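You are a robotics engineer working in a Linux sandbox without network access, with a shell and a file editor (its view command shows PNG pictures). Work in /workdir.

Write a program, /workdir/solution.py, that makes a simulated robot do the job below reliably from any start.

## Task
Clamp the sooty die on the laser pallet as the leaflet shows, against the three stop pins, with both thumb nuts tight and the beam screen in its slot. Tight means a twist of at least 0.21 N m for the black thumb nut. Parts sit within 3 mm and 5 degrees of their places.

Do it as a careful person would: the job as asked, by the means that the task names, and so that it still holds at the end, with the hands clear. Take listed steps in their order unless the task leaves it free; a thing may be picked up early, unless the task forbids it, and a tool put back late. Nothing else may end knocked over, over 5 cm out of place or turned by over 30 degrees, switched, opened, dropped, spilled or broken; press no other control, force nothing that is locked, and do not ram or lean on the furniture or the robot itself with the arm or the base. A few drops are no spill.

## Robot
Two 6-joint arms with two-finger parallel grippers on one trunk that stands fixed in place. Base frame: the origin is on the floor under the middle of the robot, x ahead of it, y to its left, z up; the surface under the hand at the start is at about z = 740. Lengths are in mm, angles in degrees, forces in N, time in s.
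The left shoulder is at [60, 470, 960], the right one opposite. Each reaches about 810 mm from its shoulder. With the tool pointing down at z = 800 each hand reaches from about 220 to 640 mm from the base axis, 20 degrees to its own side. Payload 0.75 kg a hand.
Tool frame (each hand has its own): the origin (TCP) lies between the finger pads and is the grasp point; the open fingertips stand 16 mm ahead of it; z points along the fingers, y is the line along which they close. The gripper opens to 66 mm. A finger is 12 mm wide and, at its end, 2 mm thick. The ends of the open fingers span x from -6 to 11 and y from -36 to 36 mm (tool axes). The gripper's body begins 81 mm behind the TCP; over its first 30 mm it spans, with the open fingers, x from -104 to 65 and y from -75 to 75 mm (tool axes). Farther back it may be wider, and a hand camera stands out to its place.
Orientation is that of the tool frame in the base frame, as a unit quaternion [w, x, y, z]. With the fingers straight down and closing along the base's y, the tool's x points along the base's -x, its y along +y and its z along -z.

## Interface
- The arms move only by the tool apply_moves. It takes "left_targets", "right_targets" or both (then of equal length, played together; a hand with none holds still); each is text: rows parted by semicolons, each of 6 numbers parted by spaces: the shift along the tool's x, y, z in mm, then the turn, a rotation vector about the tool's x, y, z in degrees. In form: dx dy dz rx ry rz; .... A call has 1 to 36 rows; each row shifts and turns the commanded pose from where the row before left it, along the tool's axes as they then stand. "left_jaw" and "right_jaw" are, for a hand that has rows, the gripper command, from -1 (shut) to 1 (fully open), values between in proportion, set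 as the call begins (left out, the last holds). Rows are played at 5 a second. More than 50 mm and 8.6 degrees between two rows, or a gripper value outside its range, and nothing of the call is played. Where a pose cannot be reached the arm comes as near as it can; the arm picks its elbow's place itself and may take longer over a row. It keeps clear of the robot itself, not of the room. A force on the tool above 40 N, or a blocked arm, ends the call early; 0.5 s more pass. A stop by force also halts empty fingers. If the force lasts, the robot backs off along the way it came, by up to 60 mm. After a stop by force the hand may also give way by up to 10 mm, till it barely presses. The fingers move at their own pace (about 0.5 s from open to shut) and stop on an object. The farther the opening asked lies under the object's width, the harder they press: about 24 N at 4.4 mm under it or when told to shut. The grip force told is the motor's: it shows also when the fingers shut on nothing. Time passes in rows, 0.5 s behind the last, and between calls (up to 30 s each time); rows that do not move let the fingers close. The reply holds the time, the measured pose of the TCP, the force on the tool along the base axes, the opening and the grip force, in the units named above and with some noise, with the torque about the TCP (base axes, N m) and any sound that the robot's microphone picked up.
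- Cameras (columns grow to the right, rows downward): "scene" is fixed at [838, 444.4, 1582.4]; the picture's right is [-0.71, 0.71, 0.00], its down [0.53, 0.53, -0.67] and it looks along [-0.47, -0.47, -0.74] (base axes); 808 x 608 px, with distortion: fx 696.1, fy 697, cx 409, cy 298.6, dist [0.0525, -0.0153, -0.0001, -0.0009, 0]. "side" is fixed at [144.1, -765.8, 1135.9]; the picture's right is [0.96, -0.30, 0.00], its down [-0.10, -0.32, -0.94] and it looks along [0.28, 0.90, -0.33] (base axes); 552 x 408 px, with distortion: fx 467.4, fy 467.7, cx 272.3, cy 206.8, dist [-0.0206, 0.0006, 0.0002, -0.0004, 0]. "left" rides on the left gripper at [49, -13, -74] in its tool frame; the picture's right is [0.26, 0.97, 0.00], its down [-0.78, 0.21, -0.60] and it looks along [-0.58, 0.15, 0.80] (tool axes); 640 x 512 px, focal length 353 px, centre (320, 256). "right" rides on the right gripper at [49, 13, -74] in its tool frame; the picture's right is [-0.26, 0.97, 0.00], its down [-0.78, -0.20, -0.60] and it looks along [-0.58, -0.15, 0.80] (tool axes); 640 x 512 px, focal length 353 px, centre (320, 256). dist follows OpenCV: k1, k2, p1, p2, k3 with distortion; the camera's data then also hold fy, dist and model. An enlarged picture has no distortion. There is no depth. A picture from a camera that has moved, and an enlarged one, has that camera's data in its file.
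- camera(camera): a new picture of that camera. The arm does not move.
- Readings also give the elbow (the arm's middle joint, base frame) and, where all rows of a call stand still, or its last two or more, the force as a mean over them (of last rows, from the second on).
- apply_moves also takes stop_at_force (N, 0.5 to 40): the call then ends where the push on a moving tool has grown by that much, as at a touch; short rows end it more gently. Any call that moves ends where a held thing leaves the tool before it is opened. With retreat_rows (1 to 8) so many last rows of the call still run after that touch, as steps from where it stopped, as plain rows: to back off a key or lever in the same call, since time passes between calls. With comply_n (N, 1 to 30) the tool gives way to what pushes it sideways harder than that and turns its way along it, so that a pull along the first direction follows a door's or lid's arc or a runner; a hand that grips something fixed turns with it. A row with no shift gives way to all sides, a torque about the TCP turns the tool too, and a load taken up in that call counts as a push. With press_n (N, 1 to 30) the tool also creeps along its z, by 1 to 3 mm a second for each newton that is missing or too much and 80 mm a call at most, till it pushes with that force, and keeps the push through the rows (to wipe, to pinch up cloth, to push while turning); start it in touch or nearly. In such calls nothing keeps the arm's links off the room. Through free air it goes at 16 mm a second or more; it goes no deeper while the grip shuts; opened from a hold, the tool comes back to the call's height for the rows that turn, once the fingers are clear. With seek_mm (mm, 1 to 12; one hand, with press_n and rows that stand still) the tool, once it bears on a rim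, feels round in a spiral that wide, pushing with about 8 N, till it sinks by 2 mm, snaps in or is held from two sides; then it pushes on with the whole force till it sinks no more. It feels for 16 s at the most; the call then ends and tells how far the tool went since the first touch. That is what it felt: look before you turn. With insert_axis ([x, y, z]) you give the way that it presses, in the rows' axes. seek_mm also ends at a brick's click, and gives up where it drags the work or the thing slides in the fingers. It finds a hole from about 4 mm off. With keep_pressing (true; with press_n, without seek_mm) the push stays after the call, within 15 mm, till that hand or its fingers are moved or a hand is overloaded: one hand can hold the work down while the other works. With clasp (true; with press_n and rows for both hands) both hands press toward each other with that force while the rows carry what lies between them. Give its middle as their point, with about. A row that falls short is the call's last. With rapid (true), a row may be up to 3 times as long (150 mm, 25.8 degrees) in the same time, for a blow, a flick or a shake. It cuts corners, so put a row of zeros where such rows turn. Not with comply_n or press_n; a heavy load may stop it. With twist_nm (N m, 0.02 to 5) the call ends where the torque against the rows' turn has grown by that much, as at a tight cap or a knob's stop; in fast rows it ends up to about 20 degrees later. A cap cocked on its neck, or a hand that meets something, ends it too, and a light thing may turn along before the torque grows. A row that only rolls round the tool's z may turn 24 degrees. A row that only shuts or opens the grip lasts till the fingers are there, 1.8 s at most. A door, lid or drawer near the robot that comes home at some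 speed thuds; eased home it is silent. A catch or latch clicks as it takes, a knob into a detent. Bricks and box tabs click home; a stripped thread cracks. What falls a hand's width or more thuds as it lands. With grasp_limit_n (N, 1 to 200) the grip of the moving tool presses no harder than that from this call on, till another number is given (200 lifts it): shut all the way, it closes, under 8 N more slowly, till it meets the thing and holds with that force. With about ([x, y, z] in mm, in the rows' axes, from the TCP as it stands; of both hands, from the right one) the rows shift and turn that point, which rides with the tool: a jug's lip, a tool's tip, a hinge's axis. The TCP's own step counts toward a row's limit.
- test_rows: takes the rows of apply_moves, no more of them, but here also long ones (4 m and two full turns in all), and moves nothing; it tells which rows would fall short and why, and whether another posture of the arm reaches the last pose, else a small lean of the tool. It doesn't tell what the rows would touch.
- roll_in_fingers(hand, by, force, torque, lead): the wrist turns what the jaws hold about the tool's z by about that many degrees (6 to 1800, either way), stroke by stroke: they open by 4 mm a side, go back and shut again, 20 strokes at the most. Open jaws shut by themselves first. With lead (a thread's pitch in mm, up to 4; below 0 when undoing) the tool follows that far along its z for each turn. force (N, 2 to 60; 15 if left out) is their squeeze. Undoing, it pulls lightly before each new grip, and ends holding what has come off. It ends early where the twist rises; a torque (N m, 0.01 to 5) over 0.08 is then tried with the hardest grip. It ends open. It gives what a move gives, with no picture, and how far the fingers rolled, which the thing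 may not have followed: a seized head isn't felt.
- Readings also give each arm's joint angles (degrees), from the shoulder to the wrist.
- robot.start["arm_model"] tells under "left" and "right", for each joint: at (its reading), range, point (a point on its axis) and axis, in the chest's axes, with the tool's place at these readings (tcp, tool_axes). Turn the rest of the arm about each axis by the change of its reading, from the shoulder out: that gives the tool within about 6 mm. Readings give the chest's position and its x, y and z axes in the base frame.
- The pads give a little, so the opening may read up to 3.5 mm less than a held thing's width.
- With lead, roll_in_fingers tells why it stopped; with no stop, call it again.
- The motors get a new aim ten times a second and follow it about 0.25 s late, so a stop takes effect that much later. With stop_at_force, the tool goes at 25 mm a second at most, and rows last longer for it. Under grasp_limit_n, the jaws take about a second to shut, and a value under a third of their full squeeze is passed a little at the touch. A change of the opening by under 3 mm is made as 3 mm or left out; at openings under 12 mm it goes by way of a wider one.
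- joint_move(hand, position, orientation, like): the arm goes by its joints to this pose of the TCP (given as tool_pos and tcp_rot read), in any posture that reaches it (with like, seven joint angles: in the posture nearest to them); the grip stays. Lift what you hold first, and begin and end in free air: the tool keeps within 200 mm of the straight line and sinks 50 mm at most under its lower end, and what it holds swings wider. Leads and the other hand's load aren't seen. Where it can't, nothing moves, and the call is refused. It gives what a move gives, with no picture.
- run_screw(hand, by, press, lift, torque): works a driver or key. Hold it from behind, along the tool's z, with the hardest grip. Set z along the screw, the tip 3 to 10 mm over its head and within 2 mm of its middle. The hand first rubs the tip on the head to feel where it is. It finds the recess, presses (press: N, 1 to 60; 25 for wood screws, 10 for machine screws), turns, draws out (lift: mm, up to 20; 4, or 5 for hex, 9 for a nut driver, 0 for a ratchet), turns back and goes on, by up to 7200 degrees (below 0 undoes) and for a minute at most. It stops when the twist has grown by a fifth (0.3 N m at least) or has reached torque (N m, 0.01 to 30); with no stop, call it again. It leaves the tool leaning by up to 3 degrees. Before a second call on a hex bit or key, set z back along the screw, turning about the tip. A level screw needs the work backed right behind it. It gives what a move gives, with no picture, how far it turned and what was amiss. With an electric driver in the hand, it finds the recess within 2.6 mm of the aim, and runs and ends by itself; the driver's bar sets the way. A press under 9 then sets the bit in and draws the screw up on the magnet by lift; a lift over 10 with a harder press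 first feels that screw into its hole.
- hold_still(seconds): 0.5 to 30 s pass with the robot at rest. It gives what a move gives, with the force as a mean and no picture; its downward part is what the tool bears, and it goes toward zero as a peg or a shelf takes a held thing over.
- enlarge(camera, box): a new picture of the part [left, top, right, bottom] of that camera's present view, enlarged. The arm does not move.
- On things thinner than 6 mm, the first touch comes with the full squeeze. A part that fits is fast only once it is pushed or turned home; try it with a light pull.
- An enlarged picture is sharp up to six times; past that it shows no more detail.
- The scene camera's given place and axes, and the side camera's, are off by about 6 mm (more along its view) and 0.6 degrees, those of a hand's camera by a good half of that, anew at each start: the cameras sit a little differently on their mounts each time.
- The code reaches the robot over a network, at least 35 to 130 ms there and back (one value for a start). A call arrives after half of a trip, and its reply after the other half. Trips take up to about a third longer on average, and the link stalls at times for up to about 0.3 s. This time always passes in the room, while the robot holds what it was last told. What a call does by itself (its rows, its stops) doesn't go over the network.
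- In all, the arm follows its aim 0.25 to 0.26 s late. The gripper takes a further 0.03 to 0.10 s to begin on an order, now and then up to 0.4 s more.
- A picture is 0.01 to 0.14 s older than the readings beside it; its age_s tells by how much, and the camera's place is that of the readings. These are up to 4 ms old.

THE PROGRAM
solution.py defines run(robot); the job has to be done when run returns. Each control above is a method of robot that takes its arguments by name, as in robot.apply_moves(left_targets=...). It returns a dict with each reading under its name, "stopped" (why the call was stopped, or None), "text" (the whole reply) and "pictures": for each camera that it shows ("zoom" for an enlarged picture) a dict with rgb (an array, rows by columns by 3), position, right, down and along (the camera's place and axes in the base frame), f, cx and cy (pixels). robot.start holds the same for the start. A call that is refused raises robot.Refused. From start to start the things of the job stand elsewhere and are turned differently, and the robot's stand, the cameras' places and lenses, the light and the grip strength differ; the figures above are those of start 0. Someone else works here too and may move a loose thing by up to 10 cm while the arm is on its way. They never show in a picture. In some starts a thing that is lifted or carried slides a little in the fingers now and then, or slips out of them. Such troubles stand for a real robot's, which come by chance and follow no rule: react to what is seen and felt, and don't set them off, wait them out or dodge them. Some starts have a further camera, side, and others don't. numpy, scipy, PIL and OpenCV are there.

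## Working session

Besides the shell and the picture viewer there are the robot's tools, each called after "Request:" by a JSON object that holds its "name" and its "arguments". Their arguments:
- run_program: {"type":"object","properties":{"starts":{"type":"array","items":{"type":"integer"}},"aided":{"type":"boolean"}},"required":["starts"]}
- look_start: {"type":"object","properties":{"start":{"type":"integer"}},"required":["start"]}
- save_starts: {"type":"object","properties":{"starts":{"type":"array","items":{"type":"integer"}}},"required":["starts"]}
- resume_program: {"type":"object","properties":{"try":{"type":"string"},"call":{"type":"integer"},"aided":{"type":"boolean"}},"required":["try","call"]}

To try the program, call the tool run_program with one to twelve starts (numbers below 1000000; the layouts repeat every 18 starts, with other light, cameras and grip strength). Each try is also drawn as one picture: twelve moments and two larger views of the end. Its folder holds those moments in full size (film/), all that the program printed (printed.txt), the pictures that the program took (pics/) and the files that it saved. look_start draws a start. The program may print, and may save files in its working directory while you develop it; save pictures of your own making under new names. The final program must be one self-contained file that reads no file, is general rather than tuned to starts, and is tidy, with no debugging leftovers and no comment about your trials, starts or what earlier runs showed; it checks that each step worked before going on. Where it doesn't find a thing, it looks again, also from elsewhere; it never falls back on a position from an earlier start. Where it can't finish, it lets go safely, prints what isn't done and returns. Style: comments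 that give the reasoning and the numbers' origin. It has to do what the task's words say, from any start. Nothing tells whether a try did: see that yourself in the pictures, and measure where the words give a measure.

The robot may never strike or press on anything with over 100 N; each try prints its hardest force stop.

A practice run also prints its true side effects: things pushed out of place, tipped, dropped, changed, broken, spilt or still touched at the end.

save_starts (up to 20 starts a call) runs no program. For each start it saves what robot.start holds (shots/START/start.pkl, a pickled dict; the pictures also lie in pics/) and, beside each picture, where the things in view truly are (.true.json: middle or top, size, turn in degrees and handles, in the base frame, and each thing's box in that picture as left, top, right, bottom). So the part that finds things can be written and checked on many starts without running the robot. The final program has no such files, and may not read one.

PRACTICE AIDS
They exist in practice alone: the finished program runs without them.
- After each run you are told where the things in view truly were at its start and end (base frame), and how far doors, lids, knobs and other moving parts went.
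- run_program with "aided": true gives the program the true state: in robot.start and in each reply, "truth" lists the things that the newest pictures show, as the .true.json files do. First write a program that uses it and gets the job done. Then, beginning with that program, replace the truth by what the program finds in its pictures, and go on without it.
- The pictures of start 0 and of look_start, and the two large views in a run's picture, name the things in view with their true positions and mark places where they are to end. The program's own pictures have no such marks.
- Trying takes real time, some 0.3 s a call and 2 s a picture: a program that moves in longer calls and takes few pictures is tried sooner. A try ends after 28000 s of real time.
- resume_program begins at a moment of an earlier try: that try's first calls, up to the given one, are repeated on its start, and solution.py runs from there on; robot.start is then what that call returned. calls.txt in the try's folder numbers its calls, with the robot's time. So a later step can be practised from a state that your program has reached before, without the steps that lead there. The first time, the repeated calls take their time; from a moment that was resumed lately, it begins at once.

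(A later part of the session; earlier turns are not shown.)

```bash
cd /workdir; wc -l src/*; cat src/00_head.py src/01_note.py src/25_kit.py
```

```text
     9 src/00_head.py
    40 src/01_note.py
   235 src/10_geom.py
   292 src/20_view.py
   204 src/25_kit.py
   117 src/30_chain.py
   157 src/35_site.py
   192 src/40_arm.py
   129 src/45_hand.py
    85 src/50_find.py
   215 src/60_plan.py
   290 src/70_work.py
   164 src/80_job.py
  2129 total
import copy
import functools
import itertools

import cv2
import numpy as np
from scipy.spatial import ConvexHull
from scipy.spatial.transform import Rotation

import time as _time
np.set_printoptions(precision=2, suppress=True, linewidth=200)
_T0 = _time.time()
cv2.setNumThreads(1)
def note(*a):
    with open('notes.txt', 'a') as f:
        print('%5.0f %4.0f' % (_time.time() - _T0, _time.process_time()), *[('%.2f' % x if isinstance(x, (float, np.floating)) else x) for x in a], file=f)
def snap(name, view, items, others=()):
    im = view.rgb[:, :, ::-1].copy()
    for sh, T in items:
        pts, n = visible_edges(view, sh, T, others)
        if len(pts):
            px = view.project(pts); o, _ = edge_peaks(view, px, n, 3)
            for u, g in zip(px, np.abs(o).min(1) < 1):
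                cv2.circle(im, tuple(np.rint(u).astype(int).tolist()), 1, (0, 255, 0) if g else (255, 0, 255), -1)
    snap.n = getattr(snap, 'n', 0) + 1
    cv2.imwrite('s%03d_%s.jpg' % (snap.n, name.replace(' ', '_')), im); note('snap', snap.n, name)
import pickle as _pickle, io as _io
class Counting:
    def __init__(s, robot, n=0): s.r, s.n, s.start, s.Refused = robot, n, robot.start, robot.Refused
    def __getattr__(s, k):
        f = getattr(s.r, k)
        def g(**a):
            out = f(**a); s.n += 1; s.t = out.get('t', getattr(s, '_t', 0)); s._t = s.t; return out
        return g
    _t = 0
def _named():
    d = {k: v for k, v in globals().items() if isinstance(v, (Kind, Shape)) or isinstance(v, type) and v.__module__ == Kind.__module__}
    d.update({'SEAT%d' % i: x for i, x in enumerate(SEATS)}); return d
def checkpoint(job):
    names = {id(v): k for k, v in _named().items()}; robot = job.hands[0].robot; names[id(robot)] = 'robot'
    class P(_pickle.Pickler):
        def persistent_id(s, o): return names.get(id(o))
    with open('state%04d.pkl' % robot.n, 'wb') as f: P(f, 2).dump(job)
    note('CHECKPOINT', robot.n, robot._t)
def restore(data, robot):
    names = dict(_named(), robot=Counting(robot))
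    class U(_pickle.Unpickler):
        def persistent_load(s, k): return names[k]
    return U(_io.BytesIO(data)).load()
# ---------------------------------------------------------------------------
# The kit. The world's origin is the middle of the pallet's top; x points away
# from the robot, y to its left. Sizes are measured in the hand cameras' pictures.
# ---------------------------------------------------------------------------

BOARD_TOP, TABLE_TOP, TABLE_FRONT = -20.0, -32.0, -225.0
STUDS = [np.array([0.0, y, 63.4]) for y in (70, -70)]      # their tips
RIBS = np.array([(-114.0, -95, -12), (-114, -228, -12)])     # the straps are kept on these
SCREEN_RAILS = pose(rot_z(90), (48, -228, 15))      # the screen's pose in them
RINGS = [(38, 173), (38, 229), (38, 285), (-28, 191), (-28, 257)]


def pallet_shape():
    shape = Shape(1.5).box((-62.5, -120, BOARD_TOP), (62.5, 120, 0))
    for hole in ((32.3, 24), (32.3, -24), (0, 50.3), (0, 100), (0, -100)):
        shape.circle(np.r_[hole, 0], 5.2)
    for y in (24, -24):
        shape.rectangle((-22.45, y - 6.55), (22.45, y + 6.55), 0)
    shape.rectangle((48.8, -60.4), (55.2, 60.4), 0)
    for stud in STUDS:
        shape.lathe([(4, 0), (4, stud[2] - 1), (3, stud[2])], stud * (1, 1, 0))
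    return shape


def fixture_shape():
    """The pallet and the board under it."""
    shape = pallet_shape()
    shape.rectangle((-159, -319.5), (74.5, 319.5), BOARD_TOP - 0.5)
    shape.block((-159, -319.5, TABLE_TOP), (74.5, 319.5, BOARD_TOP - 0.5))
    for ring in RINGS:
        shape.lathe([(9.95, BOARD_TOP), (9.95, -10)], np.r_[ring, 0]).circle(np.r_[ring, -10], 5.75)
    for x in (38.4, 51.6):      # the rails that hold the beam screen
        shape.box((x, -268.4, BOARD_TOP), (x + 6, -188.4, -4.6))
    for x, y, z in RIBS:
        shape.block((x - 11, y - 20, BOARD_TOP), (x + 11, y + 20, z - 0.3))
    return shape


def finger_shape(side):
    """One finger in the tool's frame, with the gripper shut: a wedge and the knuckle behind it."""
    sections = [(16, -1, 8.9, -0.1, 1.9), (-14, -11.4, 19.3, 2.8, 15), (-40, -21, 33, 5, 28), (-72, -21, 28, 7, 29)]
    shape = Shape()
    for pair in zip(sections, sections[1:]):
        shape.solids.append(Solid([(x, side * y, z) for z, x0, x1, y0, y1 in pair
                                   for x in (x0, x1) for y in (y0, y1)]))
    return shape


def fingertip_outline(opening):
    """The three edges of each fingertip that the hand's camera sees against the background."""
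    shape, facing = Shape(0.7), unit((1, 0, -1))
    for side in (1, -1):
        for a, b in [((-1, -0.13, 16), (8.9, -0.13, 16)), ((-1, -0.13, 16), (-7.95, 1.8, -4)),
                     ((8.9, 1.9, 16), (12.9, 10.6, -4))]:
            shape.line(*[(x, side * (opening / 2 + y), z) for x, y, z in (a, b)], facing, facing)
    return shape


PALLET, FIXTURE = pallet_shape(), fixture_shape()
FINGERS = {side: finger_shape(side) for side in (1, -1)}


LEVEL = 3.0     # degrees; a fit gives a small part's tilt to about one


def is_level(R):
    return np.abs(R[2]).max() > np.cos(LEVEL * DEG)


class Kind:
    """A kind of part. Its frame lies in its middle, z up as it is fitted, x along its length.

    colour is its ranges of hue (degrees), saturation and value; rests are the ways it can stand
    or lie, the usual one first; turns are those that leave it the same, if it isn't round.
    """

    def __init__(self, name, shape, colour, rests, turns=None):
        self.name, self.shape, self.colour, self.rests = name, shape, colour, rests
        self.round = turns is None
        self.turns = np.array([pose(R) for R in turns or [rot_z(a) for a in range(0, 360, 10)]])
        self.corners = np.vstack([solid.corners for solid in shape.solids])
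        self.half = self.corners.max(0)
        self.skin = np.vstack([solid.skin(15) for solid in shape.solids])

    def foot(self, R):
        """How far its middle is over its lowest point, turned by R."""
        return -(self.corners @ R[2]).min()

    def levelled(self, T):
        """T made level where it is so within a fit's error; a lying round part gets its y level."""
        R = T[:3, :3]
        if self.round and abs(R[2, 2]) < np.cos(LEVEL * DEG):
            return T @ pose(rot_z(heading(R[2])))
        upmost = R[:, np.abs(R[2]).argmax()]
        return pose(shortest_turn(upmost * np.sign(upmost[2]), UP) @ R, T[:3, 3]) if is_level(R) else T

    def nearest_alike(self, T, to):
        """The pose that looks the same as T and is turned least from the pose to."""
        if self.round:
            return pose(shortest_turn(to[:3, 2], T[:3, 2]) @ to[:3, :3], T[:3, 3])
        return max(T @ self.turns, key=lambda A: np.trace(A[:3, :3].T @ to[:3, :3]))

    def difference(self, A, B):
        """How far apart two poses of it are, in mm and in degrees."""
        step = step_between(A, self.nearest_alike(B, A))
        return norm(step[:3]), norm(step[3:])

    def headings(self, rest, step):
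        """The rest turned about the vertical in steps of about so many degrees, none twice."""
        alike = lambda yaw: self.difference(pose(rest), pose(rot_z(yaw) @ rest))[1] < 1
        period = 0 if alike(90) else 180 if alike(180) else 360
        return [rot_z(a) @ rest for a in np.linspace(0, period, max(round(period / step), 1), endpoint=False)]


def turned_shape(height, *profiles):
    shape = Shape(0.5)
    for profile in profiles:
        shape.lathe(profile, (0, 0, -height / 2))
    return shape


def box_shape(half, rounding, holes=()):
    shape = Shape(0.8).box(-np.array(half), half, rounding)
    for x, radius, face in holes:
        shape.circle(np.array([x, 0, face * half[2]]), radius, (0, face), (0, face))
    return shape


SHANK = [(3.6, 0), (5, 1.4), (5, 12)]
HALF_TURNS = [np.eye(3), rot_z(180), rot_x(180), rot_y(180)]
STUD_HOLE = -2.3        # where along a strap; the hole for the post's peg is 30 farther

AS_FITTED, ON_SIDE, ON_END, UPSIDE_DOWN = np.eye(3), rot_x(90), rot_y(90), rot_x(180)
LEANING = rot_y(24)     # a bar with one end on the board and the other on the table

PIN = Kind("stop pin", turned_shape(38, SHANK, [(8, 12), (8, 36.5), (6.5, 38)]),
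           ((-22, 22), (0.42, 1), (0.08, 1)), (AS_FITTED, ON_SIDE, UPSIDE_DOWN))
POST = Kind("heel post", turned_shape(53, SHANK, [(9, 12), (9, 45.6), (8.6, 46)], [(3, 46), (3, 51.4), (1.4, 53)]),
            ((-180, 180), (0, 0.6), (0, 1)), (AS_FITTED, ON_SIDE))      # a mirror: any pale colour
NUT = Kind("thumb nut", turned_shape(15, [(9, 0), (9, 4)], [(14.6, 4), (14.6, 14.4), (14, 15)])
           .circle(7.5 * UP, 4.3).circle(-7.5 * UP, 5.2, (0, -1), (0, -1)),
           ((-180, 180), (0, 0.6), (0, 0.38)), (AS_FITTED, ON_SIDE, UPSIDE_DOWN))
BAR = Kind("rest bar", box_shape((22, 6, 10.5), 0.4),
           ((26, 62), (0.55, 1), (0.12, 1)), (AS_FITTED, ON_SIDE, LEANING, ON_END), HALF_TURNS)
DIE = Kind("die", box_shape((42, 24, 9), 0.6, [(16, 11.45, 1), (-16, 11.45, 1)]),
           ((-180, 180), (0, 0.3), (0, 0.46)), (AS_FITTED, UPSIDE_DOWN, ON_SIDE, ON_END), HALF_TURNS[:2])
STRAP = Kind("strap clamp", box_shape((39, 12, 6), 0.4, [(STUD_HOLE + dx, r, face) for face in (1, -1)
                                                        for dx, r in ((0, 5), (30, 4.1))]),
             ((-165, -115), (0.3, 1), (0.05, 1)), (AS_FITTED, ON_SIDE, ON_END), HALF_TURNS[::2])
SCREEN = Kind("beam screen", box_shape((60, 3, 35), 1.1),
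              ((95, 165), (0.3, 1), (0.05, 1)), (AS_FITTED, ON_SIDE), HALF_TURNS)

# In N, as the arm bears them; the small parts' weight is lost in the joints' friction.
WEIGHTS = {DIE: 5.0, STRAP: 1.5}


class Seat:
    """Where a part is put. On its way down it can first catch on something entry mm higher.

    lead is the point of it that has to find its way in. It comes down off its place by aside and
    turned about that point by rock, and once past the entry goes as far over to the other side.
    The task allows 3 mm and 5 degrees; slack leaves room for what a picture can be off by.
    """

    def __init__(self, kind, T, entry=0, lead=None, aside=(0, 0), rock=(0, 0, 0), slack=(2.2, 3.8)):
        self.kind, self.pose, self.entry, self.slack = kind, T, entry, slack
        self.aside, self.rock = np.array(aside), np.array(rock)
        self.lead = apply(T, -kind.foot(T[:3, :3]) * T[2, :3] if lead is None else lead)

    def way_in(self):
        """The motions that take the part from its place to each step of its way there, and beyond.

        The steps are so short that catching on a rim does no harm.
        """
        steps = [(self.entry + z, 1, 1) for z in (3, 1, -1, -3)]
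        if self.aside.any():
            steps += [(self.entry - 3.5, side, 1) for side in (0, -1)]
        if self.rock.any():
            steps += [(self.entry - 3.7, -1, share) for share in (0.6, 0.25, 0)]
        steps += [(z, -0.7, 0) for z in np.arange(self.entry - 5.5, -7.5, -2.5)]
        return [shift(*side * self.aside, z) @ turned_about(rot_vec(share * self.rock), self.lead)
                for z, side, share in steps]

    def holds(self, T):
        return all(np.less(self.kind.difference(self.pose, T), self.slack))

    def __str__(self):
        return f"the {self.kind.name} at ({self.pose[0, 3]:.0f}, {self.pose[1, 3]:.0f}) on the pallet"


THREAD_START, NUT_HOME, THREAD_PITCH = 61.5, 53.6, 1.25     # heights of a nut's middle; an M8 thread

# The leaflet's steps, in its order. The nuts are tightened before the last one.
SEATS = [
    *(Seat(PIN, shift(x, y, 7), 12) for x, y in ((32.3, 24), (32.3, -24), (0, 50.3))),
    # Pockets and slot leave under half a millimetre: one end goes in first and feels for its wall.
    *(Seat(BAR, shift(0, y, 5.5), 5, (-22, 0, -10.5), (2.2, 0), (0, -10, 0)) for y in (24, -24)),
    # The die comes down clear of the pins' heads and then goes over against them; it touches at 0.3.
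    Seat(DIE, pose(rot_z(90), (0.5, 0.5, 25)), 11, aside=(-1.6, -1.6), slack=(1.7, 2)),
    *(Seat(POST, shift(0, y, 14.5), 12) for y in (100, -100)),
    *(Seat(STRAP, pose(rot_z(a)) @ shift(70 - STUD_HOLE, 0, 40), 29.5, (STUD_HOLE, 0, -6)) for a in (90, -90)),
    *(Seat(NUT, shift(0, y, THREAD_START), 9.5, slack=(2.2, 8)) for y in (70, -70)),
    Seat(SCREEN, pose(rot_z(90), (52, 0, 23)), 12, (-60, 0, -35), (0, 3.5), (5, 0, 0)),
]
```

```bash
cd /workdir; cat src/40_arm.py src/45_hand.py
```

```text
# ---------------------------------------------------------------------------
# Moving an arm whose joints are soft and stick, and looking with its camera.
# ---------------------------------------------------------------------------

PICTURE = np.array([640, 512])
FULL_OPENING = 66.0


class Trouble(Exception):
    """A step went wrong in a way that a fresh look and another try may mend."""


class Hopeless(Exception):
    """The job cannot go on."""


class Arm(Chain):
    # A joint slides once its aim leads it by this much (degrees), and gravity pulls the
    # shoulder and the elbow down by SAG for each forearm's length of lever. Both are
    # first guesses from free moves; the leads are learnt anew as the arm works.
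    FRICTION = np.array([0.12, 1.12, 0.37, 0.1, 0.15, 0.13])
    SAG = np.array([0, 0.9, 0.36, 0, 0, 0])
    STIFFNESS = np.array([4500.0, 3000.0])      # N mm a degree, of shoulder and elbow
    LIFTS = 11.9        # N m that the shoulder is sure to raise; it holds and lowers far more

    def __init__(self, robot, side):
        super().__init__(1 if side == "right" else -1)
        self.robot, self.side = robot, side
        self.band, self.bias = self.FRICTION.copy(), np.zeros(6)
        self.load = 0.0                 # N that the hand carries
        self.aim_known = False
        self._read(robot.start)
        self.aim = self.q.copy()        # the joints of the commanded pose
        self.goal = self.q.copy()       # the joints at which the arm was last meant to be
        first = View(robot.start["pictures"][side])
        self.focal = first.f
        self.mount = self.stated_mount = inv(self.forward(self.q)) @ first.stated

    def _read(self, reply):
        self.reply = reply
        w, x, y, z = reply[self.side + "_tcp_rot"]
        self.q = self.inverse(pose(Rotation.from_quat((x, y, z, w)).as_matrix(), reply[self.side + "_tool_pos"]))
        self.opening = reply[self.side + "_gripper_width"]
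        self.force = np.array(reply.get(self.side + "_mean force", reply[self.side + "_wrist_force"]))

    @property
    def tool(self):
        return self.true_pose(self.q)

    def aim_for(self, q, way):
        """The aim that takes the joints to q when they move the given ways (-1 to 1; 0 holds them)."""
        aim = q + self.bias + way * self.band - self.SAG * self.bending(q)
        elbow, _, T = self.links(q)
        aim[1:3] -= self.load * norm(T[:2, 3] - np.array([self.shoulder, elbow])[:, :2]) / self.STIFFNESS
        aim[2] = max(aim[2], CRANK + 6)
        return aim

    def play(self, aims, opening=None, **options):
        """Command these joint aims, a row each (more where a row would be too long)."""
        rows = []
        for aim in aims:
            step = step_between(self.forward(self.aim), self.forward(aim))
            count = int(max(norm(step[:3]) / 44, norm(step[3:]) / 8, np.abs(aim - self.aim).max() / 12)) + 1
            poses = [self.forward(q) for q in np.linspace(self.aim, aim, count + 1)]
            rows += [step_between(a, b) for a, b in zip(poses, poses[1:])]
            self.aim = aim
        if opening is not None:
            options[self.side + "_jaw"] = float(np.clip(2 * opening / FULL_OPENING - 1, -1, 1))
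        for first in range(0, len(rows), 36):
            text = ";".join(" ".join(f"{v:.4f}" for v in row) for row in rows[first:first + 36])
            self._read(self.robot.apply_moves(**{self.side + "_targets": text}, **options))
            if self.reply["stopped"]:
                # After a stop the robot commands the pose that it measures.
                self.aim, self.goal, self.aim_known = self.q.copy(), self.q.copy(), False
                raise Trouble(f"the {self.side} arm was stopped: {self.reply['stopped']}")

    def reset_aim(self):
        """Rows only add to the commanded pose; a joint move, in free air, sets it outright."""
        T = self.forward(self.aim)
        x, y, z, w = Rotation.from_matrix(T[:3, :3]).as_quat().tolist()
        try:
            self._read(self.robot.joint_move(hand=self.side, position=T[:3, 3].tolist(), orientation=[w, x, y, z],
                                             like=list(self.reply[self.side + "_joint angles"])))
            self.aim_known = True
        except self.robot.Refused:
            pass

    def moment(self, q, load):
        """What the weight of the arm's three links and of a load puts on the shoulder, in N m."""
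        upper, fore = (q[..., 1] + CRANK) * DEG, (q[..., 1] + q[..., 2]) * DEG
        roll, pitch = q[..., 3] * DEG, q[..., 4] * DEG
        hand = np.sin(fore) * np.cos(pitch) + np.cos(fore) * np.sin(pitch) * np.cos(roll)
        return (6.6 + 0.3 * load) * np.sin(upper) + (3.9 + 0.3 * load) * np.sin(fore) + (0.7 + 0.2 * load) * hand

    def bearable(self, q, before):
        """q; but a shoulder that is too laden to rise stays, and the tool leans in to reach the same point."""
        if q[1] >= before[1] or self.moment(before, self.load) < self.LIFTS:
            return q
        T, axis = self.forward(q), rot_z(self.sign * q[0])[:, 1]
        leaning = self.inverse(np.array([turned_about(rot_vec(a * axis), T[:3, 3]) @ T for a in np.arange(0, 50, 0.1)]))
        q = leaning[np.abs(leaning[:, 1] - before[1]).argmin()]
        return np.r_[q[0], before[1], q[2:]]

    def follow(self, path, rest=True, learn=True, **options):
        """Take the joints along path, a row for each point, each joint led the way it has to go."""
        aims, before, way = [], self.q, np.zeros(6)
        for q in path:
            q = self.bearable(q, before)
            # A change under 0.04 degrees is lost in the readings' rounding.
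            way = np.clip((q - before) / 0.12, -1, 1) * (np.abs(q - before) > 0.04)
            aims.append(self.aim_for(q, way))
            before = q
        self.goal = before
        if rest:
            # Left leading, shoulder and elbow would creep on by up to 0.4 mm a second.
            aims += [aims[-1]] * 2 + [self.aim_for(self.goal, way * (1, 0, 0, 1, 1, 1))]
        self.play(aims, **options)
        if learn:
            # With the wrist nearly straight, its two rolls can't be told apart.
            telling = (np.abs(way) > 0.7) & ((abs(self.q[4]) > 20) | (np.arange(6) < 3))
            miss = np.clip(self.goal - self.q, -0.6, 0.6) * telling
            self.bias = np.clip(self.bias + 0.2 * miss, -2 * self.FRICTION, 2 * self.FRICTION)
            self.band = np.clip(self.band + 0.1 * miss * way, 0.6 * self.FRICTION, 1.4 * self.FRICTION)

    def line(self, here, there, pace):
        """The joints along a straight line between two world poses, pace mm apart at most."""
        step, path = step_between(here, there), []
        for share in np.linspace(0, 1, int(max(norm(step[:3]) / pace, norm(step[3:]) / 7)) + 2)[1:]:
            T = stepped(here, step * share)
            path.append(self.joints_for(T))
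        return path

    def glide(self, T, pace=30.0, **options):
        self.follow(self.line(self.true_pose(self.goal), T, pace), **options)

    def settle(self, T, point, across, height=1.5, turn=0.8, tries=8):
        """Bring the tool to T, till that point of its frame is within so many mm of its place."""
        for _ in range(tries):
            miss = apply(self.tool, point) - apply(T, point)
            angle = norm(step_between(T, self.tool)[3:])
            note("settle", self.side, miss, angle, self.joints_for(T) - self.q)
            if norm(miss[:2]) < across and abs(miss[2]) < height and angle < turn:
                return True
            self.follow([self.joints_for(T)])
        return False

    def grip(self, opening):
        self.play([self.aim] * 2, opening)

    def look(self, at=None, size=None):
        """A picture from the hand's camera; enlarged on a ball of that size round a world point."""
        if at is None:
            picture = self.robot.camera(camera=self.side)["pictures"][self.side]
        else:
            p = apply(inv(self.tool @ self.mount), at)
            span = np.clip(self.focal * size / p[2], PICTURE[1] / 6, PICTURE[1]) * PICTURE / PICTURE[1]
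            corner = np.clip(self.focal * p[:2] / p[2] + PICTURE / 2 - span / 2, 0, PICTURE - span)
            box = [int(v) for v in (*corner, *(corner + span))]
            picture = self.robot.enlarge(camera=self.side, box=box)["pictures"]["zoom"]
        view = View(picture)
        # The picture's own pose is given more finely than the tool's reading, and is newer.
        view.q = self.q = self.inverse(view.stated @ inv(self.stated_mount))
        view.camera = self.tool @ self.mount
        view.fingers = [(shape, inv(self.mount) @ shift(y=side * self.opening / 2)) for side, shape in FINGERS.items()]
        return view

    def calibrate(self, view, target, others):
        """Correct the arm's model by where the picture shows the target. Tells if it could."""
        doubt = self.move_on(view.q)
        T = self.true_pose(view.q)
        view.camera = T @ self.mount
        fit = fit_edges([view], target, np.eye(4), (3, 3, 3, 1, 1, 1), others, T, (6, 3, 2))
        if doubt.max() > 2 or fit.share < 0.6:
            fit = locate([view], target, np.eye(4), np.clip(doubt, [2] * 3 + [0.5] * 3, [12] * 3 + [3] * 3), others, T)
        # Close over a stud little else of the pallet shows, and that little has to fit well.
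        good = fit.share > 0.55 and fit.count > 60 or fit.share > 0.8 and fit.count > 15
        note("calibrate", self.side, fit.share, fit.count, step_between(T, inv(fit.pose) @ T), doubt)
        if good:
            self.learn(inv(fit.pose) @ T, fit.spread)
            view.camera = self.true_pose(view.q) @ self.mount
        return good

    def find_fingers(self):
        """The camera sits up to 10 mm off its stated place; the fingertips in its picture show where."""
        self.grip(36)
        view = self.look(apply(self.tool, (0, 0, 8)), 70)
        view.camera, view.fingers = self.stated_mount, []
        fit = locate([view], fingertip_outline(self.opening), np.eye(4), (4, 4, 5, 0.3, 0.3, 0.3), pivot=view.camera)
        note("fingers", self.side, fit.share, fit.count, fit.pose[:3, 3])
        if fit.share > 0.8:
            self.mount = inv(fit.pose) @ view.camera
        return fit.share > 0.8
# ---------------------------------------------------------------------------
# Getting about: what a pose costs an arm, ways over things, places to look from.
# ---------------------------------------------------------------------------

# Readings within which poses are planned: the joints' ranges less what the aims lead by. The
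# elbow stays well bent and the wrist off straight, where small moves take large joint travel.
LOWEST = np.array([-100, -60, 34, -110, 12, -168])
HIGHEST = np.array([170, 67, 150, 110, 120, 168])
# Where the hand's camera sees a thing best: amid the half of its picture that the fingers leave free.
SIGHT = unit((0, -0.38, 1))
OVER_LOOSE_PARTS = 60       # the screen in its rails reaches up to 50, a standing post to 33


def strain(q):
    """0 well inside the joints' ranges, up to 3 for each joint near an end, infinite outside."""
    spare = np.minimum(q - LOWEST, HIGHEST - q) / (10, 6, 14, 15, 12, 15)
    return np.where(spare < 0, np.inf, 3 * np.clip(1 - spare, 0, 1) ** 2).sum(-1)


class Hand(Arm):
    def __init__(self, robot, side, site):
        super().__init__(robot, side)
        self.site = site
        self.part, self.hold = None, None       # what it holds, and that part's pose in the tool's frame
        self.width = 0.0                        # of that part, between the pads
        self.parked, self.watching = False, None
        self.parking = self.inverse(pose(pointing_down(0), (290, -430 * self.sign, 1010)))

    def body(self):
        """Fingers, gripper and forearm as (shape, world pose)."""
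        elbow, wrist, _ = self.links(self.q + self._offsets(self.q, self.state))
        forearm = Shape().block((-45, -45, 0), (45, 45, FOREARM))
        return ([(shape, self.tool @ shift(y=side * self.opening / 2)) for side, shape in FINGERS.items()]
                + [(GRIPPER, self.tool), (forearm, self.stand() @ pose(shortest_turn(UP, wrist - elbow), elbow))])

    def outward(self, point):
        return heading(point - apply(self.stand(), self.shoulder))

    def cloud(self, laden=True):
        """Points all over the hand and what it holds, in the tool's frame."""
        held = [apply(self.hold, self.part.kind.skin)] if self.part and laden else []
        return np.vstack([GRIPPER_SKIN, finger_points(self.opening)[::3], finger_points(FULL_OPENING)[::3], *held])

    def travel(self, T, opening=None):
        """Straight up, across by the joints 20 mm clear of everything, and straight down to T."""
        heights, cloud, start = self.site.heights(self, self.part), self.cloud(), self.true_pose(self.goal)
        for level in range(OVER_LOOSE_PARTS, 330, 25):
            ends = [shift(z=max(level - apply(E, cloud)[:, 2].min(), 0)) @ E for E in (start, T)]
            first, last = (self.joints_for(E) for E in ends)
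            count = int(max(np.abs(last - first).max() / 6, norm(step_between(*ends)[:3]) / 40)) + 1
            # Short first and last steps keep the arm, which trails its aim, from cutting the corners.
            swing = [first + (last - first) * k / count for k in (0, 0.3, *range(1, count), count - 0.3, count)]
            if heights.gap(apply(np.array([self.true_pose(q) for q in swing]), cloud), 20).min() > 20:
                break
        else:
            raise Trouble(f"the {self.side} hand finds no free way")
        self.parked, self.watching = False, None
        self.follow(self.line(start, ends[0], 25)[:-1] + swing + self.line(ends[1], T, 20), opening=opening)

    def park(self):
        """Wait high up on its own side, out of the other hand's way."""
        if not self.parked:
            self.travel(self.true_pose(self.parking))
            if not self.aim_known:
                self.reset_aim()
            self.parked = True

    def look_from(self, point, distance=250, tilt=15, roll=0, facing=None):
        """Go where the camera sees the point, as near to the wished distance and angles as there is room.

        facing is the heading in which to look; left out, it is outward from the shoulder.
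        """
        facing = self.outward(point) if facing is None else facing
        poses, costs = [], []
        for farther, lean, turn, swing in itertools.product(
                (0, 40, 80, 130), (-15, 0, 15, 30, 45), (-60, -30, 0, 30, 60), (-60, -30, 0, 30, 60)):
            R = pointing_down(facing + swing, lean, roll + turn)
            poses.append(pose(R, point - R @ apply(self.mount, SIGHT * (distance + farther))))
            costs.append(farther / 30 + abs(lean - tilt) / 12 + abs(turn) / 25 + abs(swing) / 20)
        poses = np.array(poses)
        costs = costs + strain(self.joints_for(poses))
        points = apply(poses, self.cloud())
        too_low = points[..., 2].min(1) < OVER_LOOSE_PARTS + 20
        heights = self.site.heights(self, self.part)
        # Never over the other hand, which has to be free to rise.
        costs[too_low | (heights.level(points, 20).max(1) > 150) | (heights.gap(points, 20) < 30)] = np.inf
        if np.isinf(costs.min()):
            raise Trouble(f"the {self.side} hand finds no place to look from")
        self.travel(poses[costs.argmin()])

    def take_view(self, target=FIXTURE):
        """A picture, and by it a new correction of the arm's model."""
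        view = self.look()
        view.calibrated = self.calibrate(view, target, self.site.covers(self))
        return view

    def find_pallet(self):
        """Search a picture for the pallet, wherever it may be, and tie the arm's model to it."""
        view = self.look()
        turns = [rot_z(a) for a in range(-20, 21, 4)]
        places = grid(np.arange(-150, 151, 6), np.arange(-210, 211, 6), (-20, 0, 20))
        found = best_poses(scan(view, PALLET, turns, places, 3, 120), turns, places, 15, 5)
        fit = max((locate([view], FIXTURE, T, (8, 8, 14, 3, 3, 3), tries=2) for _, T in found),
                  key=lambda fit: fit.merit)
        note("pallet", self.side, fit.share, fit.count, step_between(np.eye(4), fit.pose))
        # The true pose has over 0.8 of its edge points on edges, false ones 0.6 at most.
        if fit.share < 0.7 or fit.count < 150:
            return False
        self.move_on(view.q)
        self.learn(inv(fit.pose) @ self.tool, np.diag([2.0] * 3 + [0.5] * 3) ** 2)
        return True

    def get_ready(self):
        """Learn where the camera, the pallet and the joints truly are. Gives the pictures taken."""
        fingers_seen = False
        for y, roll in ((0, 0), (100, 30), (-100, -30), (0, 60), (0, -60)):
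            self.look_from(np.array([0.0, y, 0.0]), 330, 5, roll)
            fingers_seen = fingers_seen or self.find_fingers()
            self.grip(FULL_OPENING)
            if fingers_seen and self.find_pallet():
                break
        else:
            raise Hopeless(f"the {self.side} hand's camera does not find the pallet")
        # Rolls and leans that differ widely tell the joints' offsets apart.
        views = []
        for distance, tilt, roll in ((280, 10, 0), (240, 20, -70), (240, 5, 70), (230, 35, 0)):
            self.look_from(np.zeros(3), distance, tilt, roll)
            views.append(self.take_view())
        return views
```

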